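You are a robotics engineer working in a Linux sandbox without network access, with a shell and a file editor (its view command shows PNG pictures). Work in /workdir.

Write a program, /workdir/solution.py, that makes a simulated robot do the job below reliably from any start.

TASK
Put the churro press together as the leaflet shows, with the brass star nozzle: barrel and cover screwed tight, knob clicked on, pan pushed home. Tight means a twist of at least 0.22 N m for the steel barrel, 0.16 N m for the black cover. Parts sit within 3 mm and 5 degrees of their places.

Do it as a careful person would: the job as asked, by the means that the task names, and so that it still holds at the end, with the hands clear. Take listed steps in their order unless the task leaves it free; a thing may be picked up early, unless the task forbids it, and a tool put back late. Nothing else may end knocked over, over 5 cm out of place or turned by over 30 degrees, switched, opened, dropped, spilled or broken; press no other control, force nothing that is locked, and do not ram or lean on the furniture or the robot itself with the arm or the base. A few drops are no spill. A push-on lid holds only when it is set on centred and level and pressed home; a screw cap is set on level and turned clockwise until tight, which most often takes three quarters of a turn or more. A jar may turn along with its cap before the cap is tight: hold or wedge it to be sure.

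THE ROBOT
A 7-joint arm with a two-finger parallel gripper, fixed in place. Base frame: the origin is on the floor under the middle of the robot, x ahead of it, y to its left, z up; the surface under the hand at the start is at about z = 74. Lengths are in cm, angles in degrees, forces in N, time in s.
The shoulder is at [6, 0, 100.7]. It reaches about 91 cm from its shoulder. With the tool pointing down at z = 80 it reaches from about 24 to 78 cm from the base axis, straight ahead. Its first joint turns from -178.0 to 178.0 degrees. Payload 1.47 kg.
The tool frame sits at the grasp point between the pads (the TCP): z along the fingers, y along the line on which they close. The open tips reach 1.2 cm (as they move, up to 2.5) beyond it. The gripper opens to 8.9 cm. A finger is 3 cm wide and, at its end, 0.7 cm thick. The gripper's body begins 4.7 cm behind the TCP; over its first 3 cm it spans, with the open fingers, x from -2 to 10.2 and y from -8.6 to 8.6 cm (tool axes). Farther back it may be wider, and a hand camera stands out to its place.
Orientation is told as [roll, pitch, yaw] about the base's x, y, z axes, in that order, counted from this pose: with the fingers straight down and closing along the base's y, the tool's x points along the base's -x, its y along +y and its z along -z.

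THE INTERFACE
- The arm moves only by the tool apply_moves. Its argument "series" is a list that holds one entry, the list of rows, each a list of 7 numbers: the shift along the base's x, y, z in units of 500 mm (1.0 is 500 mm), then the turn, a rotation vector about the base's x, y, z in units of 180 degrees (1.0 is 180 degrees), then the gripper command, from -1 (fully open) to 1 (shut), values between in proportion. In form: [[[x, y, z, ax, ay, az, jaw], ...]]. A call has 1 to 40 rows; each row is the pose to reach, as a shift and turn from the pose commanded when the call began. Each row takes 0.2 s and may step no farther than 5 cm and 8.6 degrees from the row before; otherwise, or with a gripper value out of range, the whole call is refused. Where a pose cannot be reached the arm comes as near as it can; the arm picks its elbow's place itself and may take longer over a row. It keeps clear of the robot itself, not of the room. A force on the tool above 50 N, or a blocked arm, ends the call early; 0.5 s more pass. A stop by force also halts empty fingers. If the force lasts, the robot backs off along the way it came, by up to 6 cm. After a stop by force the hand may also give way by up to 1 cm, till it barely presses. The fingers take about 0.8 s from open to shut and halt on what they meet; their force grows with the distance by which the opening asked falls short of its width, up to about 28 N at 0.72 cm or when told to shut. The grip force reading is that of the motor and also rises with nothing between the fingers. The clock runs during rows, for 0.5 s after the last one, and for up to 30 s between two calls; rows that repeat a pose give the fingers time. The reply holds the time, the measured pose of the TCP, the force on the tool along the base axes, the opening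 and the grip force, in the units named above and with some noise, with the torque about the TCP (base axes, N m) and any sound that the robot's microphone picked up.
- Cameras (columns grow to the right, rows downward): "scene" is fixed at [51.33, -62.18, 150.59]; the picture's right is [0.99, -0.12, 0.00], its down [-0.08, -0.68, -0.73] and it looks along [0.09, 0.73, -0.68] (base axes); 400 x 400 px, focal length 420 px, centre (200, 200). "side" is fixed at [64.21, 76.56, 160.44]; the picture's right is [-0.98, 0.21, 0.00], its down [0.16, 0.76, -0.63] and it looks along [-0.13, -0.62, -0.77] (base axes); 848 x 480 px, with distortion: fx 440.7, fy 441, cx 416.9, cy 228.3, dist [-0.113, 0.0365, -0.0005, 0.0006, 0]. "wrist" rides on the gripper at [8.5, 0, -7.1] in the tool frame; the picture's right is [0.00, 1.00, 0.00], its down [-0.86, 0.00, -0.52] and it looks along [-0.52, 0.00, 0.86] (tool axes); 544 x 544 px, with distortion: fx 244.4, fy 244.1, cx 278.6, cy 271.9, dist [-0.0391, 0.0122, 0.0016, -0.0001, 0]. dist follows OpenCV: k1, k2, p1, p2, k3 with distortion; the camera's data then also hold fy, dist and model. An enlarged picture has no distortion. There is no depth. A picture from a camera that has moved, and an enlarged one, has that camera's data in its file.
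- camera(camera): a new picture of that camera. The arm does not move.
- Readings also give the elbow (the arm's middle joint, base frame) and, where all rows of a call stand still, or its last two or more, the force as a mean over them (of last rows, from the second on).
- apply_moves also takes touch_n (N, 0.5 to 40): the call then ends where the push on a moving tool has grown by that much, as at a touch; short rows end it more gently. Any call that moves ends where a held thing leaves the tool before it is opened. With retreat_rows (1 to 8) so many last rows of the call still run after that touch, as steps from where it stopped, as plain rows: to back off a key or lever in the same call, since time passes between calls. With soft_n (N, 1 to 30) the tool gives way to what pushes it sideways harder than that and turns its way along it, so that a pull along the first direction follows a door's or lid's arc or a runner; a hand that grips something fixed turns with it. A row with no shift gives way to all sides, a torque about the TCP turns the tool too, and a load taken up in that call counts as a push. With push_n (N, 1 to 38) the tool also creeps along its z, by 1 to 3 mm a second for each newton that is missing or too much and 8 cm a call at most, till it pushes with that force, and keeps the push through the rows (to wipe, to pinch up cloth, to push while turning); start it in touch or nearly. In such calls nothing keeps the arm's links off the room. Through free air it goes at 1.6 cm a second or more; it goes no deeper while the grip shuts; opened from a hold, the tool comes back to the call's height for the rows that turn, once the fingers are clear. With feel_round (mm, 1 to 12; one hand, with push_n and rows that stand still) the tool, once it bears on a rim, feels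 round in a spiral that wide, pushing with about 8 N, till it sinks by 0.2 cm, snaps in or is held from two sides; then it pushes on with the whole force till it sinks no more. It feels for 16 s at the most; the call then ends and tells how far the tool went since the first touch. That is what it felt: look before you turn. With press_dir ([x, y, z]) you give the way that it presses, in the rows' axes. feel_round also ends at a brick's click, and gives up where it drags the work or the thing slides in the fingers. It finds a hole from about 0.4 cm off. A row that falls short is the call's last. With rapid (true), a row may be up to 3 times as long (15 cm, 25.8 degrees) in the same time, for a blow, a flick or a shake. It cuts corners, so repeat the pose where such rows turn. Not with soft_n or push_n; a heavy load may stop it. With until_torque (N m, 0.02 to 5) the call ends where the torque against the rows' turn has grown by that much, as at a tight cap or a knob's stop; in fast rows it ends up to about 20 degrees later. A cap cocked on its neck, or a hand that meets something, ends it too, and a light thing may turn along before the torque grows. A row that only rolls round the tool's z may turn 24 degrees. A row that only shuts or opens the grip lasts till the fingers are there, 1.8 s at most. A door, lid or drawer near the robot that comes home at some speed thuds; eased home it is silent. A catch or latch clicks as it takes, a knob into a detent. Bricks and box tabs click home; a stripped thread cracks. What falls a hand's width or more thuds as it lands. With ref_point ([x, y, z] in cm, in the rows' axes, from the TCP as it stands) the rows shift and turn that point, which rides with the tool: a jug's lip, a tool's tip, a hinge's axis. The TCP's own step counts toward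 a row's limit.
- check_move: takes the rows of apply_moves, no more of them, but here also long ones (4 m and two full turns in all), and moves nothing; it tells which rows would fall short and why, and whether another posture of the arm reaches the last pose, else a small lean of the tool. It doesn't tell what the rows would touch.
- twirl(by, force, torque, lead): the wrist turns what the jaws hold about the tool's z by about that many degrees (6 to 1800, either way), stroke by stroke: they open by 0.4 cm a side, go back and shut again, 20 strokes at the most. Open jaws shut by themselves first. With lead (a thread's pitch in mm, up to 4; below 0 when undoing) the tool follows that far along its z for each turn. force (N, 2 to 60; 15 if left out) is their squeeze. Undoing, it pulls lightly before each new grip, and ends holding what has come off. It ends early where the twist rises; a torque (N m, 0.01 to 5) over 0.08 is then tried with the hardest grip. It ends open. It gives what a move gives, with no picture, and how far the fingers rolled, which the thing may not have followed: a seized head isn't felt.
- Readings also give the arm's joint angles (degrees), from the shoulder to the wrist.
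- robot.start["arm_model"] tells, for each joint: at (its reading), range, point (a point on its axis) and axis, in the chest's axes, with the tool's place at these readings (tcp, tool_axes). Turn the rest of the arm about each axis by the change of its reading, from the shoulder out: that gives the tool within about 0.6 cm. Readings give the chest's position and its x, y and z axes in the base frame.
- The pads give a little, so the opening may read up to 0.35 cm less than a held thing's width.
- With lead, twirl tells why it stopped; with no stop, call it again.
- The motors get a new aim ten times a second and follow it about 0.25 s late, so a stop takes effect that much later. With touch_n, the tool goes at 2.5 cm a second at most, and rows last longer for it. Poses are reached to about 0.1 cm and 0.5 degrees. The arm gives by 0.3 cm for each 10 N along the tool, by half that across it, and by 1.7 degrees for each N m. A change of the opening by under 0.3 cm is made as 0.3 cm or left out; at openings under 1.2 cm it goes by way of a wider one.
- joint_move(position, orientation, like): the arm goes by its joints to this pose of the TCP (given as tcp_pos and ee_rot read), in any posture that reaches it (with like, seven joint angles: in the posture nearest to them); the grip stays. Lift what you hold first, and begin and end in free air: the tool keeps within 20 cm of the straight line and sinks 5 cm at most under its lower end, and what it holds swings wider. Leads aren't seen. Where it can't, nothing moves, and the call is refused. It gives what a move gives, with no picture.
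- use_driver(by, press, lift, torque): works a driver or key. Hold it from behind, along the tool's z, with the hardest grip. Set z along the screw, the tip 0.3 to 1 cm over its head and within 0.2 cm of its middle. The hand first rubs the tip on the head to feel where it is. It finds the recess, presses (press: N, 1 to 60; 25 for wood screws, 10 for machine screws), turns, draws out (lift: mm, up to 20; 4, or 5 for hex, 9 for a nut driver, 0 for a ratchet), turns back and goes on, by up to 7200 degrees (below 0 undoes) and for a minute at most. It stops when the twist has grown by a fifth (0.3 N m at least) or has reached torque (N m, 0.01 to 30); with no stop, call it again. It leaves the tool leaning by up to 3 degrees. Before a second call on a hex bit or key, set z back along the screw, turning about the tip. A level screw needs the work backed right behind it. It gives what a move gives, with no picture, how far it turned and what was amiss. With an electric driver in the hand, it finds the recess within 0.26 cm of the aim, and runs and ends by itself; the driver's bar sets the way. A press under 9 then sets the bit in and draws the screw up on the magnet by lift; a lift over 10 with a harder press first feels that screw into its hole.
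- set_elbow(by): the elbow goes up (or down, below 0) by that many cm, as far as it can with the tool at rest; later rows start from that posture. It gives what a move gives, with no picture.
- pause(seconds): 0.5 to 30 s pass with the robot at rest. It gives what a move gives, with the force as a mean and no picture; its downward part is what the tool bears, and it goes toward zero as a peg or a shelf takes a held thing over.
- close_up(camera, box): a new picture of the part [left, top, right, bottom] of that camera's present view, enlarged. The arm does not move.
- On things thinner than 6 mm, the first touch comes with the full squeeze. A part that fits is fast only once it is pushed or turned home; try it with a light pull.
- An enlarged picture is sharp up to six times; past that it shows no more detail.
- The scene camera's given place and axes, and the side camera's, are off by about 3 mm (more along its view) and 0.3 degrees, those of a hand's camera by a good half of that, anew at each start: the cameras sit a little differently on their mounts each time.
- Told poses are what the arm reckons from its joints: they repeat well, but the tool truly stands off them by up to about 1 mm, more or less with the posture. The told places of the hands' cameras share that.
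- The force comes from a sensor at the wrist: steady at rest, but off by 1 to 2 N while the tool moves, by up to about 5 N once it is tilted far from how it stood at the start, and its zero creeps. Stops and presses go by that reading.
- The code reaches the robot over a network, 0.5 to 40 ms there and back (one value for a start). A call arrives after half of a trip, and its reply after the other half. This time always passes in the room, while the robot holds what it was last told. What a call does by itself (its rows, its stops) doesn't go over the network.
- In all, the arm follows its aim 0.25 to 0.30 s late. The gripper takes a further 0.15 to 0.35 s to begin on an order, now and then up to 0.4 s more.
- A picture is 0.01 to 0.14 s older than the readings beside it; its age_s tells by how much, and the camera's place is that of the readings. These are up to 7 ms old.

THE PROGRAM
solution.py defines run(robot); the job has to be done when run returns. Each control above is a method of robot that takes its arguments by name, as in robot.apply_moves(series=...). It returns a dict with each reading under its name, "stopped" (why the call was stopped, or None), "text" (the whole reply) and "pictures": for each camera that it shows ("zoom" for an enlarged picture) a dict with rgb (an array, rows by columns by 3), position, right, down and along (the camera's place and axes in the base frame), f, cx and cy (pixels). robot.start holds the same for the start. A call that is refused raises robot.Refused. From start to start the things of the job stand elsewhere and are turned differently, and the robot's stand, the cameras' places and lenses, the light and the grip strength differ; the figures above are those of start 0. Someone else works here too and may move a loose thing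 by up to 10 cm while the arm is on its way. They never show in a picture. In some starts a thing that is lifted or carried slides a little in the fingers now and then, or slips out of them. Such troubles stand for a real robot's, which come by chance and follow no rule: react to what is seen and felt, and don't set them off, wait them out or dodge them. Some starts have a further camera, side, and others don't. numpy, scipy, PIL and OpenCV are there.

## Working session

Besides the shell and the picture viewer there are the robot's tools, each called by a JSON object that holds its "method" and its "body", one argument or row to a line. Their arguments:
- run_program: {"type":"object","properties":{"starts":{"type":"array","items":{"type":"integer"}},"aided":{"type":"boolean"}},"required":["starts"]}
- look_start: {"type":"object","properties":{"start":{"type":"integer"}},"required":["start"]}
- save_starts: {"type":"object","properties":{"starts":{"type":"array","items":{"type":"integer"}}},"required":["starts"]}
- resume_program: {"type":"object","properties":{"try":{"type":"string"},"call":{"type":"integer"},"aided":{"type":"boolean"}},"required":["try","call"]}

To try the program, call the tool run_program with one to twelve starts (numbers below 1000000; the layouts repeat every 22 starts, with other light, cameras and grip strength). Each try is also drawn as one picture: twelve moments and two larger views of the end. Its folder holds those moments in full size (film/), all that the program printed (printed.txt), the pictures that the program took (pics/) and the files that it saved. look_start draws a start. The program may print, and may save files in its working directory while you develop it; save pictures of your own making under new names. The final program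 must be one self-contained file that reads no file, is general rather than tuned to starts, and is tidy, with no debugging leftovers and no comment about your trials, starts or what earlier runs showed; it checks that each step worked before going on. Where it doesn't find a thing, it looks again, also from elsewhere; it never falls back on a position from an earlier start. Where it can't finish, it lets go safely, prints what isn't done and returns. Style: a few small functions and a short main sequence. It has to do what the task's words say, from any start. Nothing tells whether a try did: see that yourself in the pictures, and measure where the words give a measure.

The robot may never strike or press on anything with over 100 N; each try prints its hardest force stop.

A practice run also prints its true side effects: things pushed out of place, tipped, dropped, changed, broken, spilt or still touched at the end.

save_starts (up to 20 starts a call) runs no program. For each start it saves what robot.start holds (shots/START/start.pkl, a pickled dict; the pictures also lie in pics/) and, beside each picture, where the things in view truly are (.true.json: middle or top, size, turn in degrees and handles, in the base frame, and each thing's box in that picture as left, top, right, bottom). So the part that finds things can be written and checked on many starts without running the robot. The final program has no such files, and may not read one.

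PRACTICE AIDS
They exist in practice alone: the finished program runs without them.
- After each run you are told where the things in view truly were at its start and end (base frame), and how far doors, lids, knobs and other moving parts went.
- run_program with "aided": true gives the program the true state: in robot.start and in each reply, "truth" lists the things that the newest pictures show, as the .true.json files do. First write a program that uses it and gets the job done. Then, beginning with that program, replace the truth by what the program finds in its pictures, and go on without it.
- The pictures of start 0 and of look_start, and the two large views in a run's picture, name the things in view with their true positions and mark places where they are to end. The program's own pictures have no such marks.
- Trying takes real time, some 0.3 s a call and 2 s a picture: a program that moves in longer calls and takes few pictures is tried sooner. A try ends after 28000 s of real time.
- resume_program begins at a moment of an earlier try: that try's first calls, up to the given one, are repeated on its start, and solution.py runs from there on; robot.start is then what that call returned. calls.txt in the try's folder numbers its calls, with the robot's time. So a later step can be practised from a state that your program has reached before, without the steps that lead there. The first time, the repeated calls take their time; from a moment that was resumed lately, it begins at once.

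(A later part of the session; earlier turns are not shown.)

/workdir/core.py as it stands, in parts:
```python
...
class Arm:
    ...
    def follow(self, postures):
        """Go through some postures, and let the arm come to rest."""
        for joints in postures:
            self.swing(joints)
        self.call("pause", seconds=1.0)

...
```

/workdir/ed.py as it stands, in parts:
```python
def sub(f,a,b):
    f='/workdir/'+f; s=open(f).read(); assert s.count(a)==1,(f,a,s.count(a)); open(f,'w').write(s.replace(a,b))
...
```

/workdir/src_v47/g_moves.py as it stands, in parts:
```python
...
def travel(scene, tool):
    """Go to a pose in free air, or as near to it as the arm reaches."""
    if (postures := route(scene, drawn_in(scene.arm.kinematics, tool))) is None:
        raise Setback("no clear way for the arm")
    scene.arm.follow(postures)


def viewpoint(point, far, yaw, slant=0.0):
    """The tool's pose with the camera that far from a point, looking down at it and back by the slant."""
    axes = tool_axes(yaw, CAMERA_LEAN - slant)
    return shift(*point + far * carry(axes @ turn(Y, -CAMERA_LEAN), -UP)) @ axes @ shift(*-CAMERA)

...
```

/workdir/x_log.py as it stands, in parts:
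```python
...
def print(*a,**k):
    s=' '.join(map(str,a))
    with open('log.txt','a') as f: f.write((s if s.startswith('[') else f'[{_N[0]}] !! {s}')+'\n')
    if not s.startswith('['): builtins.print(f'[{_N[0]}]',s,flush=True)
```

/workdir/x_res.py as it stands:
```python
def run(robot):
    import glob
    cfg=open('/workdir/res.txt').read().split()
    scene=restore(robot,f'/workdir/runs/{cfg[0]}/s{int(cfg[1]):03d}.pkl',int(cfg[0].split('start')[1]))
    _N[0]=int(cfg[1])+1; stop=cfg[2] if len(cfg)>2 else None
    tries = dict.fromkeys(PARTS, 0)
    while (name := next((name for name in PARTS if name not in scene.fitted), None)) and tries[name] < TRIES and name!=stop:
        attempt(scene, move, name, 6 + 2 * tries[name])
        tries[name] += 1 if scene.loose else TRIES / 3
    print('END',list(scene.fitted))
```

```bash
cd /workdir && cat src/h_hands.py src/i_steps.py; cat x_log.py; cat lg.sh; cat x_stress.py
```

```text
# ---------------------------------------------------------------- taking and putting

def back_off(arm, by=4.0):
    goal = arm.pose @ shift(z=-by)
    if not arm.slide(goal):
        arm.slide(goal)


def held_pose(scene):
    return scene.arm.pose @ scene.in_hand


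def bring(scene, pose, **options):
    """Take the held part straight to a pose; tells whether nothing stopped it."""
    free = scene.arm.slide(pose @ inverse(scene.in_hand), **options)
    if "left the tool" in scene.arm.reading["text"]:
        raise Setback(f"the {scene.held} has slipped out")
    return free


def unscrew(arm):
    """Undo the held part until it is off its thread."""
    for _ in range(3):
        if "come off" in arm.call("twirl", by=-1440, lead=-10 * THREAD_PITCH)["text"]:
            return
    arm.grip(0)


def lift(scene):
    """Draw the held part off the table, off the press or from under it."""
    part, pose = PARTS[scene.held], inverse(scene.stand) @ held_pose(scene)
    (x, y, z), points = pose[:3, 3], carry(pose, SHAPES[scene.held].skin)
    under = points[(np.abs(points) < [3.8, 4.0, 5.0]).all(1)]
    ways = [0.2 * UP - (under[:, 0].max() + 5) * scene.stand[:3, 0], 3 * UP] if len(under) else [3 * UP]
    if np.hypot(x, y) < 2 and z > 4.5:
        if part.twist and z < part.seat + 0.25:
            unscrew(scene.arm)
        ways = [max(part.entry + 1 - z, 1) * UP]
    if not all(bring(scene, shift(*way) @ held_pose(scene), pace=0.5, touch_n=15) for way in ways):
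        raise Setback(f"the {scene.held} is caught")


def pinpoint(scene, name):
    """Measure a loose part from close by, until two looks agree; the gasket is so low that its very height counts."""
    flat = name != "gasket" and scene.laid_flat(name, scene.loose[name])[1] < 0.03
    for _ in range(3):
        before = scene.loose[name]
        agreement, pose = scene.measure(name, SHAPES[name], before, LEVEL if flat else ASKEW)
        if agreement < ROUGH:
            break
        scene.loose[name] = pose
        if distance(before, pose) < 0.4:
            return
    raise Setback(f"the {name} is not where it was")


def take(scene, name, plan):
    """Look once more from close by, grip the part and lift it."""
    arm, part = scene.arm, PARTS[name]
    scene.plan, grasp = plan, inverse(scene.loose[name]) @ plan.start @ plan.hold
    scene.handled.add(name)
    arm.grip(plan.opening)
    depth = min(tip_reach(part.width) - carry(inverse(plan.hold), SHAPES[name].skin)[:, 2].min(), 5)
    travel(scene, plan.start @ plan.hold @ shift(z=-depth - 2.5))
    pinpoint(scene, name)
    tool = scene.loose[name] @ grasp
    if not all(arm.slide(tool @ shift(z=-back), touch_n=5) for back in (depth + 0.7, 0.5, 0)) and distance(arm.pose, tool) > 0.3:
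        back_off(arm)
        raise Setback(f"the fingers met something at the {name}")
    arm.grip(0)
    if abs(arm.gap - part.width) > 0.5:
        arm.grip(plan.opening)
        back_off(arm)
        raise Setback(f"the fingers missed the {name}")
    del scene.loose[name]
    scene.held, scene.in_hand = name, shift(*carry(inverse(arm.pose), tool[:3, 3]) * [1, 0, 1]) @ inverse(plan.hold)
    lift(scene)


def nudge(scene, name):
    """Push a part that cannot be taken where it lies."""
    arm, push = scene.arm, make_push(scene, name)
    if push is None:
        scene.loose = {}
        raise Setback(f"no way to get at the {name}")
    start, end = push
    scene.handled.add(name)
    scene.shunned.append(start)
    arm.grip(0)
    travel(scene, start @ shift(z=-5))
    if arm.slide(start, pace=0.5, touch_n=4):
        arm.slide(end, pace=0.3, touch_n=8)
        scene.loose[name] = shift(*0.8 * (arm.pose - start)[:3, 3]) @ scene.loose[name]
    back_off(arm, 5)


def see_hold(scene):
    """See how the held part sits in the fingers; tells whether that is plain."""
    name, tool = scene.held, scene.arm.pose
    agreement, pose = scene.measure(name, SHAPES[name], held_pose(scene), IN_HAND, 0.5, tool[:3, :3])
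    if agreement < 0.92 and (slid := scene.measure_slid())[0] > agreement + 0.05:
        agreement, pose = slid
    if agreement > SURE:
        scene.in_hand = inverse(tool) @ pose
    return agreement > SURE


def check_hold(scene):
    """Make sure of the held part, and make up for it if it has slid."""
    meant = held_pose(scene)
    if abs(scene.arm.gap - PARTS[scene.held].width) > 0.5 or not see_hold(scene):
        raise Setback(f"the {scene.held} has slipped")
    if distance(meant, held_pose(scene)) > 0.5:
        bring(scene, meant, touch_n=6)


def let_go(scene):
    opening = max(scene.plan.opening, min(scene.arm.gap + 0.8, FULL_GAP))
    depth = tip_reach(opening) - carry(scene.in_hand, SHAPES[scene.held].skin)[:, 2].min()
    scene.arm.grip(opening)
    scene.held = None
    back_off(scene.arm, min(depth, 5) + 2)


def lower(scene, goal):
    """Lower the held part until it bears on the table, and leave it there."""
    name = scene.held
    if bring(scene, shift(z=0.8) @ goal, pace=0.5, touch_n=4):
        bring(scene, shift(z=-1.5) @ goal, pace=0.15, touch_n=3)
    let_go(scene)
    scene.loose[name] = goal


def set_down(scene, goal):
    travel(scene, shift(z=HOVER) @ goal @ inverse(scene.in_hand))
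    check_hold(scene)
    lower(scene, goal)


def put_back(scene):
    """Put the held part down the way up that it lay before, however it may have slid in the fingers."""
    see_hold(scene)
    lift(scene)
    spot, before = free_spot(scene, scene.held, scene.arm.pose), scene.plan.start
    way_up = turn(UP, heading(spot) - heading(before[:, 3])) @ before
    way_up = shift(*-carry(way_up, SHAPES[scene.held].middle)) @ way_up
    goal = shift(*spot, TABLE - SHAPES[scene.held].lowest(way_up)) @ way_up
    travel(scene, shift(z=6) @ goal @ inverse(scene.in_hand))
    lower(scene, goal)


def free_hand(scene):
    """After a setback: get rid of what is still held, and keep in mind which grasp it was."""
    if scene.plan:
        scene.shunned += [scene.plan.start @ scene.plan.hold, scene.plan.goal @ scene.plan.hold]
    for way in (put_back, put_back, let_go):
        if scene.arm.call("pause", seconds=1.5)["finger_gap"] < 0.3 or not scene.held:
            break
        try:
            way(scene)
        except Setback as trouble:
            print(f"Setback: {trouble}.")
    scene.held = scene.plan = None
# ---------------------------------------------------------------- fitting

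def line_up(scene, goal):
    """Hold the part just over its place, going by pictures of both from the same posture; gives the place."""
    part, (mate, shape, height) = PARTS[scene.held], PARTS[scene.held].mate
    over = shift(z=part.entry - part.seat + 2) @ goal @ inverse(scene.in_hand)
    back = SHAPES[scene.held].radius + 3.3 if SHAPES[scene.held].height > SLIDE else 4
    travel(scene, shift(*-back * unit(np.cross(over[:3, 1], -UP))) @ over)
    check_hold(scene)
    known = {"stand": scene.stand, **scene.fitted}[mate] @ shift(z=height)
    agreement, seen = scene.measure(mate, shape, known, FREE, 0.5)
    if agreement < EXACT or abs(seen - known)[2, 3] > 0.25:
        if mate in ("nozzle", "gasket"):
            scene.loose[mate] = scene.fitted.pop(mate)
        raise Setback(f"the {mate} is not clear to see")
    goal = shift(*(seen - known)[:3, 3]) @ goal
    for above in (1.0, 0.4, 0.3):
        bring(scene, shift(z=part.entry - part.seat + above) @ goal, pace=1.5, touch_n=6)
    return goal


def is_on(pose, place):
    """Whether a part has come down on its place, centred and level."""
    x, y, z = (pose - place)[:3, 3]
    return np.hypot(x, y) < 0.35 and -1 < z < 0.25 and tilt(pose) < 3.5


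def set_on(scene, goal):
    """Lower the held part onto the press, feeling round where it is caught; the gasket may tip in the fingers."""
    name = scene.held
    for _ in range(4):
        place = line_up(scene, goal)
        bring(scene, shift(z=-0.6) @ place, pace=0.2, touch_n=4)
        for allowed in (-1 if PARTS[name].twist else 0.15, 0.25):
            if held_pose(scene)[2, 3] > place[2, 3] + allowed:
                scene.arm.push_down(6, 3, feel_round=3)
        plain = name != "gasket" and is_on(held_pose(scene), place) or see_hold(scene)
        if plain and is_on(held_pose(scene), place) and scene.arm.gap > 0.3:
            return
        lift(scene)
    raise Setback(f"the {name} does not go on")


def grip_anew(scene):
    """Let the held part stand on the press, and take it as planned if it has slid."""
    arm, plan = scene.arm, scene.plan
    tool = shift(*held_pose(scene)[:2, 3] - plan.goal[:2, 3]) @ plan.goal @ plan.hold
    if distance(tool, arm.pose) > 0.45 or np.linalg.norm(turn_between(tool, arm.pose)) > 3:
        arm.grip(plan.opening)
        arm.slide(tool, pace=0.5, touch_n=5)
        arm.grip(0)
        scene.in_hand = inverse(arm.pose) @ tool @ inverse(plan.hold)


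def screw_down(scene):
    """Turn the held part until it is tight; one that is tight too soon sits cocked."""
    rolled = 0
    for _ in range(3):
        reply = scene.arm.call("twirl", by=720, torque=PARTS[scene.held].twist, lead=10 * THREAD_PITCH)
        rolled += reply["fingers rolled"]
        if "rose to the torque" in reply["text"]:
            if rolled > 540:
                return
            break
    scene.arm.grip(0)
    raise Setback(f"the {scene.held} does not take the thread")


def press(scene, name, gap, axes, is_home):
    """Push a part down with the finger tips, harder and harder until it is home; one that stands too high is left."""
    arm, home = scene.arm, False
    tool = shift(*on_press(scene, name, PARTS[name].home + SHAPES[name].height)[:3, 3]) @ axes @ shift(z=-tip_reach(gap))
    arm.slide(shift(z=2.5) @ tool)
    arm.grip(gap)
    arm.slide(tool, pace=0.15, touch_n=3)
    for force in (10, 20, 30, 38):
        if not home and arm.pose[2, 3] < tool[2, 3] + 0.95:
            arm.push_down(force, 10)
            home = is_home(arm.pose[2, 3] - tool[2, 3])
    back_off(arm, 3)
    arm.grip(6)
    if not home:
        raise Setback(f"the {name} does not go home")


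def slide_in(scene, goal):
    """Run the held pan between the rails, trying to either side if it meets them, and push it up to the stop."""
    ahead, aside = scene.stand[:3, :2].T
    before = shift(*approach(scene, "pan")) @ goal
    travel(scene, shift(*3 * UP - 2 * ahead) @ before @ inverse(scene.in_hand))
    check_hold(scene)
    bring(scene, shift(z=0.3) @ before, touch_n=5)
    bring(scene, shift(z=-1) @ before, pace=0.1, touch_n=2)
    before[2, 3] = held_pose(scene)[2, 3] + 0.2
    for offset in sorted(np.linspace(-0.44, 0.44, 9), key=abs):
        for run, pace, force in ((0.3, 0.3, 8), (0.5, 0.3, 8), (1.6, 0.06, 3)):
            free = bring(scene, shift(*offset * aside + run * ahead) @ before, pace=pace, touch_n=force)
        if free and bring(scene, shift(*(PAN_RUN - 2.2) * ahead) @ held_pose(scene), pace=0.2, touch_n=8):
            break
    else:
        raise Setback("the pan does not go between the rails")
    bring(scene, shift(z=-0.8) @ held_pose(scene), pace=0.1, touch_n=2)
    for force in (5, 12):
        stopped = not bring(scene, shift(*1.5 * ahead) @ held_pose(scene), pace=0.1, touch_n=force)
        if stopped and (goal - held_pose(scene))[:3, 3] @ ahead < 0.35 and held_pose(scene)[2, 3] < before[2, 3] + 0.05:
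            return
    raise Setback("the pan does not go home")


def check_place(scene, name):
    """See that a part sits in its place, from other sides too if it is not plain, and count it as fitted."""
    home = scene.loose[name] = on_press(scene, name, PARTS[name].home)
    for _ in itertools.chain([None], itertools.islice(sides(scene, name, carry(home, SHAPES[name].middle), 25), 4)):
        agreement, seen = scene.measure(name, SHAPES[name], home, ASKEW, 0.5)
        if agreement > EXACT and distance(seen, home) < 0.27 and tilt(seen) < 3.5:
            scene.fitted[name] = scene.loose.pop(name)
            return
    raise Setback(f"the {name} is not in its place")


def centre_gasket(scene):
    """Close the fingers lightly round a gasket that lies askew on the nozzle, from two sides, so that it drops on."""
    arm, gap = scene.arm, 2 * SHAPES["gasket"].radius
    point = on_press(scene, "gasket", BOSS_TOP + 0.25 + tip_reach(gap))[:3, 3]
    arm.grip(FULL_GAP)
    for yaw in (-45, 45):
        tool = shift(*point) @ tool_axes(heading(point) + yaw)
        travel(scene, shift(z=4) @ tool)
        if arm.slide(tool, pace=0.5, touch_n=4):
            arm.grip(gap)
            arm.grip(FULL_GAP)
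        back_off(arm)


def finish(scene, name):
    """Press home a part that has been set on, if it is a push fit, and check it."""
    arm = scene.arm
    if name == "gasket":
        press(scene, name, 3.8, tool_axes(heading(np.cross(arm.pose[:3, 1], -UP))), lambda left: left < 0.15)
    if name == "knob":
        press(scene, name, 0.0, shift(*-arm.pose[:3, 3]) @ arm.pose, lambda left: arm.clicked)
    check_place(scene, name)


def fit(scene, plan):
    """Put the held part in its place and make it fast."""
    name, scene.arm.clicked = scene.held, False
    (slide_in if name == "pan" else set_on)(scene, plan.goal)
    if PARTS[name].twist:
        grip_anew(scene)
        screw_down(scene)
    scene.loose[name] = held_pose(scene)
    let_go(scene)
    finish(scene, name)


# ---------------------------------------------------------------- the job

TRIES = 15  # moves for one part; a search in vain uses up a third of them


def move(scene, name, detour):
    """Take a part once: to its place if that can be done, else to a better spot on the table."""
    if not scene.loose:
        survey(scene)
    locate(scene, name)
    lying, place = scene.loose[name], on_press(scene, name, PARTS[name].seat)
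    if name == "gasket" and distance(lying, place) < 1.5 and abs(lying[2, 2]) > 0.9:
        centre_gasket(scene)
        finish(scene, name)
    elif name == "nozzle" and is_on(lying, place):
        finish(scene, name)
    elif (plan := make_plan(scene, name, detour)).hold is None:
        nudge(scene, name)
    else:
        take(scene, name, plan)
        if plan.final:
            fit(scene, plan)
        else:
            set_down(scene, plan.goal)


def attempt(scene, step, *arguments):
    """Run a step; tells whether it worked, and leaves the hand free if not."""
    try:
        step(scene, *arguments)
        return True
    except Setback as trouble:
        print(f"Setback: {trouble}.")
        free_hand(scene)
        return False


def assemble(scene):
    """Fit the parts in their order, first moving aside any that the growing press would hem in."""
    if not any(attempt(scene, survey) and attempt(scene, calibrate) for _ in range(3)):
        return
    tries = dict.fromkeys(PARTS, 0)
    while (name := next((name for name in PARTS if name not in scene.fitted), None)) and tries[name] < TRIES:
        for other in PARTS:
            if not tries[name] and other != name and hemmed_in(scene, other):
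                attempt(scene, move, other, 0)
        attempt(scene, move, name, 6 + 2 * tries[name])
        tries[name] += 1 if scene.loose else TRIES / 3


def run(robot):
    scene = Scene(Arm(robot))
    try:
        assemble(scene)
        next(overviews(scene, OVERVIEWS), None)
    except Setback as trouble:
        print(f"Stopped: {trouble}.")
    left = [name for name in PARTS if name not in scene.fitted]
    print(f"Not done: {', '.join(left)}." if left else "The churro press is put together.")
import pickle, time, os
np.set_printoptions(suppress=True,precision=2,linewidth=200)
_call=Arm.call; _N=[0]
def _log(*a): print(f"[{_N[0]}]",*a,flush=True)
_ask=Arm.ask
def ask(self,control,**k):
    _N[0]+=1
    try: return _ask(self,control,**k)
    except Setback as e:
        _log('REFUSED',control,k,self.joints,e); raise
Arm.ask=ask
def call(self,control,**k):
    r=_call(self,control,**k)
    if control=='joint_move' and np.abs(np.array(k['like'])-r['joint angles']).max()>8: _log('POSTURE',np.array(k['like']),np.array(r['joint angles']))
    opts={a:b for a,b in k.items() if a not in('series','position','orientation','like')}
    if opts=={'seconds':1.0}: return r
    if opts or r['stopped'] or (control=='apply_moves' and not np.any(np.array(k['series'][0])[:,:6])):
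        extra=[l for l in r['text'].split('\n') if not l.startswith(('time','tcp_pos','ee_rot','ft_','mean force','finger_gap','gripper_force','joint','elbow','chest'))]
        _log(control[:5],opts,np.array(r['tcp_pos']),'F',np.array(r['ft_force']),'T',np.array(r['ft_torque']),'gap',r['finger_gap'],r['gripper_force'],' | '.join(e[:170].replace('the force on the tool changed by as much as was asked; the commanded pose now lies on the row\'s line, as far along as the tool got','TOUCH') for e in extra))
    return r
Arm.call=call
def _bgr(view): return np.ascontiguousarray(np.uint8(np.clip(view.image[:,:,::-1],0,255)))
def _draw(im,view,shape,pose,solids,col):
    for u in view.outline(shape,pose)[1]: cv2.circle(im,tuple(np.int32(u*16)),20,col,-1,cv2.LINE_AA,4)
_measure=Scene.measure
def measure(self,name,shape,pose,doubt,reach=1.0,axes=np.eye(3)):
    a,p=_measure(self,name,shape,pose,doubt,reach,axes)
    m=shape.middle; d=axes.T@(carry(p,m)-carry(pose,m))
    _log('  measure',name,'held' if name==self.held else '',f"{a:.2f}",'at',p[:3,3],'d',d,'turn',axes.T@turn_between(pose,p))
    im=_bgr(self.view); _draw(im,self.view,shape,p,None,(0,255,0))
    cv2.imwrite(f"m{_N[0]:03d}_{name.replace(' ','_')}.jpg",im)
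    v=self.view
    pickle.dump(dict(image=np.uint8(v.image),camera=v.camera,focal=v.focal,centre=v.centre,white=v.white,name=name,guess=pose,fit=p,doubt=doubt,reach=reach,axes=axes,state=_state(self)),open(f"m{_N[0]:03d}.pkl",'wb'))
    return a,p
Scene.measure=measure
_slid=Scene.measure_slid
def measure_slid(self):
    a,p=_slid(self); shape=SHAPES[self.held]; tool=self.arm.pose; was=tool@self.in_hand; m=shape.middle
    _log('  SLID?',self.held,f"{a:.2f}",'d',tool[:3,:3].T@(carry(p,m)-carry(was,m)),'turn',tool[:3,:3].T@turn_between(was,p))
    im=_bgr(self.view); _draw(im,self.view,shape,p,None,(0,255,0)); cv2.imwrite(f"m{_N[0]:03d}_slid.jpg",im)
    return a,p
Scene.measure_slid=measure_slid
def _state(s): return dict({k:getattr(s,k) for k in('mount_error','white','stand','leaflet','table','loose','fitted','held','in_hand','shunned','handled')},pose=s.arm.pose,gap=s.arm.gap,jaw=s.arm.jaw,joints=s.arm.joints)
def mark(s,label):
    _log('==',label,'t',s.arm.reading['time']); pickle.dump(_state(s),open(f"s{_N[0]:03d}.pkl",'wb'))
def restore(robot,path,first):
    st=pickle.load(open(path,'rb')); now=robot.start
    class R: start=pickle.load(open(f'/workdir/shots/{first}/start.pkl','rb'))
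    arm=Arm(R); arm.robot=robot; arm.jaw=st.pop('jaw'); st.pop("pose"); st.pop("gap"); st.pop("joints",0)
    arm.call('pause',seconds=0.5)
    s=Scene(arm); s.__dict__.update(st); return s
def describe(p):
    a,b=p.start@p.hold,p.goal@p.hold
    f=lambda t:f"lean {tilt(t@FINGERS_DOWN):.0f} cam {heading(np.cross(t[:3,1],-UP)):.0f}"
    return f"cost {p.cost:.1f} final {p.final} from {p.start[:3,3]} tilt {tilt(p.start):.0f} pick[{f(a)}] put[{f(b)}] goal {p.goal[:3,3]} tcp {p.hold[:3,3]} open {p.opening:.1f}"
_plan=make_plan
def make_plan(scene,name,*a,**k):
    p=_plan(scene,name,*a,**k)
    if a[0]: _log('PLAN',name,describe(p) if p.hold is not None else 'NONE')
    return p

_inspect=Scene.inspect
def inspect(self,name,pose):
    a,p=_inspect(self,name,pose); shape=SHAPES[name]
    _log('  inspect',name,f"{a:.2f}",'mid',carry(p,shape.middle),f"tilt {tilt(p):.0f}",'moved',carry(p,shape.middle)-carry(pose,shape.middle),f"was {tilt(pose):.0f}")
    im=_bgr(self.view); _draw(im,self.view,shape,p,None,(0,255,0)); cv2.imwrite(f"i{_N[0]:03d}_{name}.jpg",im); v=self.view
    pickle.dump(dict(image=np.uint8(v.image),camera=v.camera,focal=v.focal,centre=v.centre,white=v.white,name=name,guess=pose,fit=p,state=_state(self)),open(f"i{_N[0]:03d}.pkl",'wb'))
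    return a,p
Scene.inspect=inspect
_recognise=recognise; _S=[None]
def recognise(views,shape,spot):
    a,p=_recognise(views,shape,spot); name=[n for n in SHAPES if SHAPES[n] is shape][0]; s=_S[0]
    _log('  STUDY',name,f"{a:.2f}",'spot',spot,'mid',carry(p,shape.middle),f"tilt {tilt(p):.0f} low {shape.lowest(p)-TABLE:.2f} off {s.laid_flat(name,p)[1]:.2f} views {len(views)}")
    ims=[]
    for v in views:
        im=_bgr(v); _draw(im,v,shape,p,None,(0,255,0)); ims.append(cv2.resize(im,(500,500)))
    cv2.imwrite(f"r{_N[0]:03d}_{name}.jpg",np.hstack(ims))
    pickle.dump(dict(name=name,spot=spot,fit=p,state=_state(s),views=[dict(image=np.uint8(v.image),camera=v.camera,focal=v.focal,centre=v.centre,white=v.white,screens=v.screens and v.screens.__dict__) for v in views]),open(f"r{_N[0]:03d}.pkl",'wb'))
    return a,p
_search=Scene.search
def search(self,view,name,anywhere=False):
    g=_search(self,view,name,anywhere)
    if name in self.handled: _log('  search',name,anywhere,[(round(float(a),2),*map(float,carry(p,SHAPES[name].middle)[:2].round(0))) for a,p in g])
    return g
Scene.search=search
_stock=Scene.take_stock
def take_stock(self,views,names):
    _stock(self,views,names)
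    if names: _log('STOCK',{n:(*map(float,carry(self.loose[n],SHAPES[n].middle)[:2].round(1)),round(tilt(self.loose[n])),round(float(self.support(views,n,self.loose[n]) or 0),2)) if n in self.loose else None for n in names})
Scene.take_stock=take_stock
_over=Scene.overview
def overview(self):
    v=_over(self)
    pickle.dump(dict(image=np.uint8(v.image),camera=v.camera,focal=v.focal,centre=v.centre,white=v.white,name='',state=_state(self)),open(f"o{_N[0]:03d}.pkl",'wb'))
    return v
Scene.overview=overview
_push=make_push
def make_push(scene,name):
    p=_push(scene,name); _log('PUSH',name,None if p is None else (p[0][:3,3],p[1][:3,3],round(tilt(p[0]@FINGERS_DOWN)),round(heading(np.cross(p[0][:3,1],-UP))))); return p
def _wrap(fn):
    f=globals()[fn]
    def g(scene,*a,**k):
        _S[0]=scene
        if fn in('move','fit'): mark(scene,f"{fn} {a[0] if fn=='move' else scene.held} cpu {time.process_time():.0f}")
        r=f(scene,*a,**k)
        if fn=='calibrate': _log('CAL',scene.mount_error[:3,3],turn_between(np.eye(4),scene.mount_error),scene.stand[:3,3],round(heading(scene.stand[:,0]),2),'leaflet',None if scene.leaflet is None else scene.leaflet[:2,3])
        if fn in('set_on','screw_down','slide_in'): _log(' ',fn,'foot',carry(inverse(scene.stand),held_pose(scene)[:3,3]))
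        return r
    globals()[fn]=g
for _f in('move','fit','calibrate','set_on','screw_down','slide_in'): _wrap(_f)
_lines=[]
import builtins
def print(*a,**k):
    s=' '.join(map(str,a))
    with open('log.txt','a') as f: f.write((s if s.startswith('[') else f'[{_N[0]}] !! {s}')+'\n')
    if not s.startswith('['): builtins.print(f'[{_N[0]}]',s,flush=True)
#!/bin/bash
# lg.sh run [from to]: compact log
awk -v a=${2:-0} -v b=${3:-99999} '{n=substr($1,2)+0} n>=a&&n<=b' runs/$1/log.txt | grep -v "  search \|POSTURE\|apply {} .*[0-9] $\|apply {'touch_n': [56]}.*[0-9] $" | sed -e "s/ T \[[^]]*\]//; s/'press_dir': \[0, 0, -1\]//; s/; the commanded pose.*//; s/it sank and bears again, or is held from two sides/SANK/; s/the tool went since the first touch/went/; s/stopped in row [0-9]*: //; s/  */ /g; s/stopped: the twist at the wrist rose to the torque asked for/TIGHT/; s/turn \[-\?0\. -\?0\. *[-0-9.]* *\]//" | cut -c1-175
_rng=[None]; _done=set()
_follow=Arm.follow
def follow(self,postures):
    s=_S[0]
    if _rng[0] is None: _rng[0]=np.random.default_rng(int(abs(self.robot.start['pictures']['wrist']['rgb'].astype(np.int64).sum())))
    g=_rng[0]
    if s is not None and s.held and s.held not in _done and s.plan is not None:
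        _done.add(s.held)
        if g.random()<0.55:
            way=[self.joints]+list(postures); u=g.random()*(len(way)-1); k=int(u)
            for j in way[1:k+1]: self.swing(j)
            self.swing(way[k]+(u-k)*(way[k+1]-way[k]))
            _log('FORCED DROP',s.held,carry(held_pose(s),SHAPES[s.held].middle))
            self.grip(min(self.gap+1.5,FULL_GAP)); self.call('pause',seconds=0.5)
            self.grip(0)
            raise Setback(f"test drop of the {s.held}")
    _follow(self,postures)
Arm.follow=follow
```

{"method": "save_starts", "body": {
  "starts": [62,72]
}}

```text
shots/62: start.pkl, pics/000_scene.true.json, pics/000_wrist.true.json, pics/000_side.true.json
shots/72: start.pkl, pics/000_scene.true.json, pics/000_wrist.true.json, pics/000_side.true.json
```

```bash
cd /workdir && grep -n "REFUSED" runs/05[12]_*/log.txt runs/048_*/log.txt | cut -c1-420 | head -30; ./lg.sh 052_start62 100 200
```

```text
runs/051_start50/log.txt:95:[201] REFUSED joint_move {'position': [39.31613024742363, 36.32851939997991, 85.54835916076274], 'orientation': [15.443795726696237, 37.33574667727443, -111.8049525126932], 'like': [61.16376817114592, 7.196351174723942, -9.526756284113382, 152.93845411502326, 12.377414053096079, -20.088381816064462, -23.973469370836877]} [ 52.9   5.7  -4.4 138.2 -23.   17.4 -12.2] joint_move was refused: i
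runs/051_start51/log.txt:102:[187] REFUSED joint_move {'position': [41.26275281123303, 34.32325482156746, 85.53493168643445], 'orientation': [15.332149906963295, 37.26204373830962, -114.95466183352059], 'like': [57.15830338868304, 6.947834188077961, -8.924082022676004, 153.13158727186388, 11.9321430221658, -19.95307975486491, -23.848016456657856]} [ 49.5   5.5  -4.3 138.3 -22.6  17.6 -12.3] joint_move was refused: it
runs/051_start54/log.txt:114:[219] REFUSED joint_move {'position': [37.363782363558684, 35.263714130642455, 82.93287385482228], 'orientation': [28.851104198345848, -18.13504238146258, -20.29017414854706], 'like': [59.855966616269114, 9.472008560181981, -20.613087133510113, 135.98343034027, -114.0773464704867, -3.4889590499334506, -8.825720246443876]} [ 49.4   6.8  -2.1 141.7 -89.6  13.9 -68.5] joint_move was refused:
runs/052_start67/log.txt:147:[318] REFUSED joint_move {'position': [48.277944507909545, 15.784776453484165, 85.47644086297817], 'orientation': [-9.648424244472242, 8.722636107053725, 176.5275937679107], 'like': [15.034071839088302, 0.0619868068060726, 4.2261357852415715, 141.17606854596133, 12.08483271722782, 27.5248959897698, 11.81387135238324]} [  5.8   1.4   9.7 155.9 -10.  -11.8  18.7] joint_move was refused: it 
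runs/052_start68/log.txt:218:[383] REFUSED joint_move {'position': [22.287625704056737, -20.627434199151722, 96.32092169513818], 'orientation': [0.000473841444264273, 9.302265821226756, 137.21638401072158], 'like': [-53.05922185338776, -52.62532634627444, 0.06533444320323667, 160.60018003449804, 1.9080384864731847, 62.882193503047134, -10.966404867997293]} [-39.1 -31.   -0.5 143.3  -1.   36.4   1. ] joint_move was re
runs/052_start68/log.txt:219:[385] REFUSED joint_move {'position': [27.37784103523682, -23.781105790590935, 99.44472636270092], 'orientation': [1.0589118618983906, 16.521738216939177, 138.185209831174], 'like': [-48.40614790225851, -45.416884230849625, -0.12311037119784224, 154.83345335633203, 0.9386923243154566, 54.05479566869809, -6.977603245331529]} [-42.6 -38.5  -1.4 149.4  -1.   44.9  -2.2] joint_move was refuse
runs/052_start72/log.txt:244:[473] REFUSED joint_move {'position': [22.24897091264156, -20.483957959329224, 96.32090460121667], 'orientation': [0.0005034269033662078, 9.302356513617303, 137.36611380795142], 'like': [-52.944124277577, -53.09642634158739, 0.062156173671162884, 160.77922091677925, 1.9123931226292639, 63.17298676986977, -10.991433623484061]} [-39.  -31.4  -0.6 143.7  -0.6  36.2   0.6] joint_move was refu
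runs/052_start72/log.txt:245:[475] REFUSED joint_move {'position': [27.358985896550912, -23.633917654215786, 99.43148098681661], 'orientation': [0.9556832925690805, 16.60153379550174, 138.34624970673593], 'like': [-48.296082851718, -45.86428422772492, -0.15856255088589138, 155.08614727785283, 1.0749287484195094, 54.18199117991318, -7.127622415656041]} [-42.7 -38.6  -1.2 149.5  -0.6  45.   -2.8] joint_move was refused
runs/052_start72/log.txt:264:[509] REFUSED joint_move {'position': [22.17050413660204, -20.51566767925233, 96.32090597576118], 'orientation': [0.0005089428877489507, 9.302368975082159, 137.22104685018346], 'like': [-53.12910176373129, -53.163538114142234, 0.06231695125784714, 160.80714229252555, 1.9190143508731181, 63.21337495154681, -11.032572510809135]} [-39.1 -31.1  -0.6 143.5  -0.8  36.3   0.6] joint_move was ref
runs/052_start72/log.txt:265:[511] REFUSED joint_move {'position': [27.280218937719148, -23.701264665289322, 99.42664659877528], 'orientation': [1.0162420979235924, 16.527196117275597, 138.25477189734156], 'like': [-48.4527345091542, -45.80902540942816, -0.15845536582810194, 155.0380948616837, 1.012676233915412, 54.24224996769787, -7.155048340539424]} [-42.8 -38.8  -1.2 149.6  -0.4  45.   -3.1] joint_move was refused
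runs/052_start72/log.txt:287:[556] REFUSED joint_move {'position': [22.40926668483167, -20.66204957565143, 96.32090569368182], 'orientation': [0.00046624762443617967, 9.302226676568678, 137.3239848334209], 'like': [-52.88298175192226, -52.41732451714648, 0.06240396817503631, 160.49188460715254, 1.9001671782283436, 62.77837640234663, -10.894866936578486]} [-39.1 -31.2  -0.5 143.6  -1.   36.2   1. ] joint_move was refu
runs/052_start72/log.txt:288:[558] REFUSED joint_move {'position': [27.465312847251063, -23.789436502832096, 99.39996056232268], 'orientation': [1.0586054143695753, 16.555231565132914, 138.25873640725422], 'like': [-48.288654501281506, -45.34488301143099, -0.12506402121664245, 154.86125640476837, 0.9334447854855625, 53.91891760156442, -6.929911291052324]} [-42.6 -38.6  -1.3 149.6  -1.   44.7  -2.2] joint_move was ref
runs/052_start72/log.txt:303:[580] REFUSED joint_move {'position': [22.2700065273743, -20.563595278223076, 96.32090024046413], 'orientation': [0.000491497979390504, 9.302315532643066, 137.28233001052863], 'like': [-53.00894717743611, -52.88131270982757, 0.0623226480839794, 160.68863363139317, 1.9110455524462227, 63.0479786793249, -10.975529460761376]} [-39.1 -31.1  -0.5 143.4  -0.9  36.5   0.9] joint_move was refused
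runs/052_start72/log.txt:304:[582] REFUSED joint_move {'position': [27.355504723293436, -23.71693147154147, 99.42898902801656], 'orientation': [1.0344737659345902, 16.490560319843315, 138.24277781857913], 'like': [-48.37263145162407, -45.620875139885044, -0.12511823461068045, 154.92575575426213, 0.9740303682974817, 54.198652452883266, -7.017019640507583]} [-42.7 -38.7  -1.1 149.5  -0.6  45.   -2.5] joint_move was ref
runs/052_start72/log.txt:397:[840] REFUSED joint_move {'position': [22.185557974534433, -20.502295711093026, 96.32090655895259], 'orientation': [0.0005087990876837482, 9.302369700640915, 137.25905320126017], 'like': [-53.08414364152947, -53.16706137403781, 0.06226873976908097, 160.80867047178458, 1.9177114199010523, 63.215153914858895, -11.025102898545512]} [-39.  -31.1  -0.7 143.4  -0.6  36.4   0.3] joint_move was r
runs/052_start72/log.txt:398:[842] REFUSED joint_move {'position': [27.311736657270096, -23.675214247742467, 99.44753523000372], 'orientation': [0.9551010916124136, 16.535897318076955, 138.34745025619296], 'like': [-48.389429094352984, -45.811374249358536, -0.19182084015394596, 155.00578031452307, 1.078474279934035, 54.276769276572594, -7.250068599030342]} [-42.8 -38.6  -1.2 149.3  -0.3  45.2  -2.8] joint_move was re
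runs/048_start40/log.txt:124:[263] REFUSED joint_move {'position': [39.06800566558677, 35.16870477582717, 90.99187756662644], 'orientation': [0.012672436286283242, 40.06125874510087, -138.01389110329868], 'like': [49.38669280014651, 1.0646442401074752, 11.765069051479742, 134.72983542500305, 114.49867747346379, -13.630150240716224, -100.37579140433897]} [ 42.   14.8  11.2 112.   89.8  16.2 -65.2] joint_move was refus
runs/048_start44/log.txt:67:[120] REFUSED joint_move {'position': [53.920686893221486, 31.227133156148714, 91.00158803516732], 'orientation': [-49.38612141844894, 15.567290183490279, 114.48744198279448], 'like': [63.849453786591, 20.048787812594565, -12.743926975206096, 127.83826618738108, 72.54258913841777, -28.510263749854122, 30.922160464936663]} [ 39.1  22.8  -4.6 114.3  41.6   2.1  90. ] joint_move was refused: 
runs/048_start47/log.txt:121:[246] REFUSED joint_move {'position': [40.751350027892215, 34.637504822720345, 86.30781518408462], 'orientation': [-19.232867628805877, 21.79598726171842, 174.5451268381338], 'like': [62.41032206891636, 2.4967880311054214, -20.22969477849017, 145.90178371657274, -24.091671688097435, 3.383300797817055, 67.84165318114968]} [ 60.6  14.  -13.9 152.4  -7.8 -34.9  36. ] joint_move was refused: 
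runs/048_start48/log.txt:81:[156] REFUSED joint_move {'position': [40.22881179083815, 35.181817095697106, 85.60023998440752], 'orientation': [-15.298299676348611, 37.20217925796872, -164.10967645493037], 'like': [57.414596840832345, 7.040477029696695, -4.092808454134013, 152.40157114197285, 23.856386865486048, -20.03056638532927, 7.072577044185069]} [ 41.1   4.7   3.9 140.1  13.1  14.9  30.3] joint_move was refused: 
[101] apply {'touch_n': 4} [64.86 10.19 84. ] F [-1.1 -0.6 0.3] gap 4.26 27.9 TOUCH
[101] set_on foot [-0.03 0.03 5.12]
[104] measure nozzle 1.15 at [65.9 9.82 79.1 ] d [-0.03 -0. -0.09] turn [-0.11 -0.14 -0.01]
[104] == move gasket cpu 36 t 166.5
[109] inspect gasket 0.67 mid [48.46 25.81 74.49] tilt 0 moved [ 0.08 0.29 -0. ] was 0
[109] PLAN gasket cost 3.0 final True from [48.46 25.81 73.99] tilt 0 pick[lean 0 cam 30] put[lean 0 cam 15] goal [65.93 9.82 82.05] tcp [0. 2.1 3.01] open 2.6
[114] measure gasket 1.04 at [48.41 25.74 73.88] d [-0.06 -0.07 -0.11] turn [ 0.09 -0.13 0. ]
[119] apply {'touch_n': 15} [47.31 27.53 79.96] F [-0.2 0.1 -0.3] gap 0.84 27.9 
[119] == fit gasket cpu 37 t 187.6
[123] FORCED DROP gasket [62.1 8.73 86.05]
[125] pause {'seconds': 0.5} [61.49 10.75 88.6 ] F [-0.2 0.2 0.3] gap 2.36 0.1 
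[126] !! Setback: test drop of the gasket.
[127] pause {'seconds': 1.5} [61.49 10.75 88.59] F [-0.2 0.4 0. ] gap 0.0 22.8 
[127] == move gasket cpu 37 t 200.1
[137] STOCK {'gasket': None}
[150] STUDY gasket 0.54 spot [62.45 8.22 75.09] mid [62.58 8.21 75.31] tilt 9 low 0.44 off 0.62 views 3
[156] measure gasket 1.00 at [62.6 8.16 74.83] d [-0.03 0. 0.01] turn [ 0.09 -0.13 0.28]
[156] PLAN gasket NONE
[156] PUSH gasket (array([57.61, 6.01, 77.43]), array([61.94, 8.51, 77.43]), 55, 0)
[160] apply {'touch_n': 4} [57.67 6.03 77.4 ] F [-2.8 -0.1 1.3] gap 0.0 20.3 
[161] apply {'touch_n': 8} [59.82 7.31 77.49] F [-3.7 -0.3 1.8] gap 0.0 20.3 TOUCH
[162] == move gasket cpu 50 t 256.5
[181] STUDY gasket 0.47 spot [64.31 9.25 75.37] mid [63.66 8.56 75.54] tilt 14 low 0.46 off 1.08 views 3
[188] measure gasket 1.06 at [63.69 8.57 75.06] d [-0.07 -0.02 0.01] turn [-0.14 0.78 0.09]
[188] PLAN gasket NONE
[188] PUSH gasket None
[188] !! Setback: no way to get at the gasket.
[189] pause {'seconds': 1.5} [57.93 7.77 80.27] F [-2.5 0.8 1.3] gap 8.89 0.0 
[189] == move gasket cpu 62 t 303.5
```

```bash
cd /workdir && cat t12.py t13.py; time python3 t12.py gasket
```

```text
from tk import *
import itertools
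BASE={'a':('runs/048_start46/s592.pkl',2),'b':('runs/048_start45/',1)}
import glob
def load(k):
    f,n=BASE[k]
    if f.endswith('/'): f=sorted(glob.glob(f+'s*.pkl'))[0]
    return full_scene(pickle.load(open(f,'rb')),n)
def chain(a):
    k,name,lean,xy,yaw=a
    s=load(k); s.shunned=[]; sh=SHAPES[name]
    s.fitted={o:on_press(s,o,PARTS[o].home) for o in itertools.takewhile(lambda o:o!=name,PARTS)}
    s.loose={'nozzle block':s.loose['nozzle block']}
    s.loose[name]=sh.resting(*xy,TABLE,lean,yaw); out=f"{k} {name:7} {lean:5} {xy} {yaw:3}: "
    for i in range(5):
        p=make_plan(s,name,6+2*i)
        if p.hold is None: return out+' NONE'+(' push' if make_push(s,name) is not None else ' XXXX')
        aa,bb=p.start@p.hold,p.goal@p.hold
        out+=f"[{p.cost:.0f} {tilt(aa@FINGERS_DOWN):.0f}>{tilt(bb@FINGERS_DOWN):.0f} t{tilt(p.goal):.0f}] "
        if p.final: return out
        s.loose[name]=s.laid_flat(name,p.goal)[0]
    return out+' LOOP XXXX'
if __name__=='__main__':
    names=sys.argv[1:] or list(PARTS)
    jobs=[(k,n,l,xy,yaw) for n in names for l in SHAPES[n].leans if l for k,xy,yaw in (('a',(50,-20),0),('b',(50,-20),170),('b',(74,-12),100),('a',(36,30),250))]
    with Pool(2) as P:
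        for l in P.imap(chain,jobs): print(l,flush=True)
from tk import *
for f,n in (('runs/052_start62/m156.pkl',18),('runs/052_start62/m188.pkl',18)):
    d=pickle.load(open(f,'rb')); s=full_scene(d['state'],n); s.loose['gasket']=d['fit']; t0=time.time()
    p=make_push(s,'gasket')
    print(carry(d['fit'],SHAPES['gasket'].middle), None if p is None else (p[0][:3,3],(p[1]-p[0])[:3,3],round(tilt(p[0]@FINGERS_DOWN)),round(heading(np.cross(p[0][:3,1],-UP)))),time.time()-t0)
a gasket     90 (50, -20)   0:  NONE push
b gasket     90 (50, -20) 170:  NONE push
b gasket     90 (74, -12) 100:  NONE push
a gasket     90 (36, 30) 250:  NONE push
real	0m1.811s
user	0m2.361s
sys	0m0.079s
```

```bash
cd /workdir && python3 - <<'E'
from ed import *
sub('src/g_moves.py','''            scene.arm.follow(postures)
            yield tool
''','''            try:
                scene.arm.follow(postures)
            except Setback as trouble:
                print(f"Setback: {trouble}.")
            else:
                yield tool
''')
E
grep -n "REFUSED" runs/052_start72/log.txt | head -2 | cut -c300-900; grep -n "REFUSED" runs/051_start50/log.txt | head -2 | cut -c300-900
echo "052_start62 127 barrel" > res.txt; ./build.sh x_log.py x_res.py; cat ed.py
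```

```text
676986977, -10.991433623484061]} [-39.  -31.4  -0.6 143.7  -0.6  36.2   0.6] joint_move was refused: it found no way there; nothing moved
7991318, -7.127622415656041]} [-42.7 -38.6  -1.2 149.5  -0.6  45.   -2.8] joint_move was refused: it found no way there; nothing moved
462, -23.973469370836877]} [ 52.9   5.7  -4.4 138.2 -23.   17.4 -12.2] joint_move was refused: it found no way there; nothing moved
def sub(f,a,b):
    f='/workdir/'+f; s=open(f).read(); assert s.count(a)==1,(f,a,s.count(a)); open(f,'w').write(s.replace(a,b))
def between(f,a,b,new):
    """replace from the start of a up to (not including) b; b None = end of file"""
    f='/workdir/'+f; s=open(f).read(); assert s.count(a)==1,(f,a,s.count(a)); i=s.index(a); j=len(s) if b is None else s.index(b,i+1)
    open(f,'w').write(s[:i]+new+s[j:])
```

{"method": "resume_program", "body": {
  "try": "052_start62",
  "call": 127
}}

```text
start 62: the program ran to its end; ended at 381 s after 112 calls; force stops 0; side effects: none; picture: runs/054_start62/film.png
truly, at the start (base frame, cm): brass star nozzle middle [55.2, 47.2, 75.6], turned 29.0 degrees; orange gasket middle [48.5, 26.0, 74.5], turned 117.0 degrees; white plunger middle [65.5, -3.2, 80.5], turned -177.0 degrees; wooden palm disc middle [60.7, -13.9, 74.7], turned 80.0 degrees; steel drip pan middle [68.6, -25.1, 74.9], turned 13.0 degrees; steel barrel middle [67.3, 25.5, 76.8], turned -70.0 degrees; black cover middle [75.1, -3.2, 74.8], turned 4.0 degrees; red knob middle [60.1, -21.3, 75.1], turned 106.0 degrees
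truly, at the end (base frame, cm): brass star nozzle middle [66.1, 10.0, 80.8], turned 53.0 degrees; orange gasket middle [66.2, 10.0, 81.9], turned 27.0 degrees; white plunger middle [65.5, -3.2, 80.5], turned -177.0 degrees; wooden palm disc middle [60.7, -13.9, 74.7], turned 80.0 degrees; steel drip pan middle [68.6, -25.1, 74.9], turned 13.0 degrees; steel barrel middle [67.3, 25.5, 76.8], turned -70.0 degrees; black cover middle [75.1, -3.2, 74.8], turned 4.0 degrees; red knob middle [60.1, -21.3, 75.1], turned 106.0 degrees; plain steel nozzle middle [58.0, 28.2, 76.0], turned -90.0 degrees; nozzle block middle [58.0, 32.0, 75.3], turned -90.0 degrees; leaflet middle [93.7, -3.2, 87.3], turned -88.0 degrees
[239] END ['nozzle', 'gasket']
```

```bash
cd /workdir && ./lg.sh 054_start62
```

```text
[1] pause {'seconds': 0.5} [61.5 10.75 88.63] F [0. 0.6 0. ] gap 0.0 22.7 
[128] == move gasket cpu 0 t 201.1
[138] STOCK {'gasket': None}
[151] STUDY gasket 0.56 spot [62.95 8.18 75.09] mid [62.58 8.2 75.29] tilt 9 low 0.43 off 0.60 views 3
[157] measure gasket 1.00 at [62.59 8.16 74.84] d [-0.05 0.01 0.04] turn [ 0.04 0.07 -0.03]
[157] PLAN gasket NONE
[157] PUSH gasket (array([61.67, 8.21, 77.45]), array([56.67, 8.21, 77.45]), 55, 0)
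[162] apply {'touch_n': 4} [61.72 8.15 77.44] F [-2.7 -0.1 1. ] gap 0.0 20.4 
[163] apply {'touch_n': 8} [56.75 8.26 77.62] F [ 0.7 -0.7 4.2] gap 0.0 21.9 
[164] == move gasket cpu 14 t 260.7
[173] STOCK {'gasket': (58.3, 19.5, 0, 0.69)}
[186] STUDY gasket 0.07 spot [58.6 8.25 75.47] mid [58.8 4.34 78.18] tilt 61 low 1.67 off 1.94 views 3
[206] STUDY gasket 0.82 spot [58.33 19.56 74.49] mid [58.34 19.5 74.3 ] tilt 0 low -0.19 off 0.19 views 3
[206] PLAN gasket cost 3.1 final True from [58.34 19.5 73.99] tilt 0 pick[lean 0 cam 45] put[lean 0 cam -15] goal [65.93 9.82 82.05] tcp [0. 2.1 3.01] open 2.6
[211] measure gasket 1.07 at [58.31 19.48 73.9 ] d [-0.03 -0.02 -0.09] turn [0.05 0.01 0. ]
[216] apply {'touch_n': 15} [56.83 20.89 79.94] F [0. 0.4 0.1] gap 0.87 27.8 
[216] == fit gasket cpu 31 t 339.7
[221] measure gasket held 1.00 at [61.98 10.73 84.35] d [-0.09 0.19 0.04] turn [ 1.05 0.16 -0. ]
[222] measure nozzle 1.07 at [65.88 9.82 79.09] d [-0.05 -0.01 -0.1 ] turn [ 0. 0. -0.]
[226] apply {'touch_n': 4} [66.66 11.99 85.33] F [-0.3 -0.1 0.6] gap 0.87 27.6 TOUCH
[227] apply {'push_n': 6, , 'feel_round': 3} [66.67 12.09 84.92] F [-0.7 0.4 1.1] gap 0.87 28.2 went: [0.05, 0.12, -0.38] | SANK
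[228] measure gasket held 0.99 at [65.98 9.88 82. ] d [ 0.03 -0.06 -0.09] turn [-1.78 -0.95 0. ]
[228] set_on foot [0.05 0.06 8. ]
[233] apply {'touch_n': 3} [65.95 9.85 85.48] F [-0.5 0.2 0.8] gap 3.8 0.1 TOUCH
[234] apply {'push_n': 10, } [65.94 9.88 85.29] F [-5.4 -0.3 10. ] gap 3.84 1.7 
[235] apply {'push_n': 20, } [65.93 9.93 84.81] F [-9.6 -0.4 19.6] gap 3.91 3.2 
[236] apply {} [65.89 9.86 86.29] F [-0.4 0.2 -0.1] gap 3.76 0.0 the held thing left the tool
[239] measure gasket 1.06 at [66.04 9.9 81.27] d [ 0.1 0.09 -0.12] turn [-0.29 -0.5 -0.02]
[239] !! END ['nozzle', 'gasket']
```

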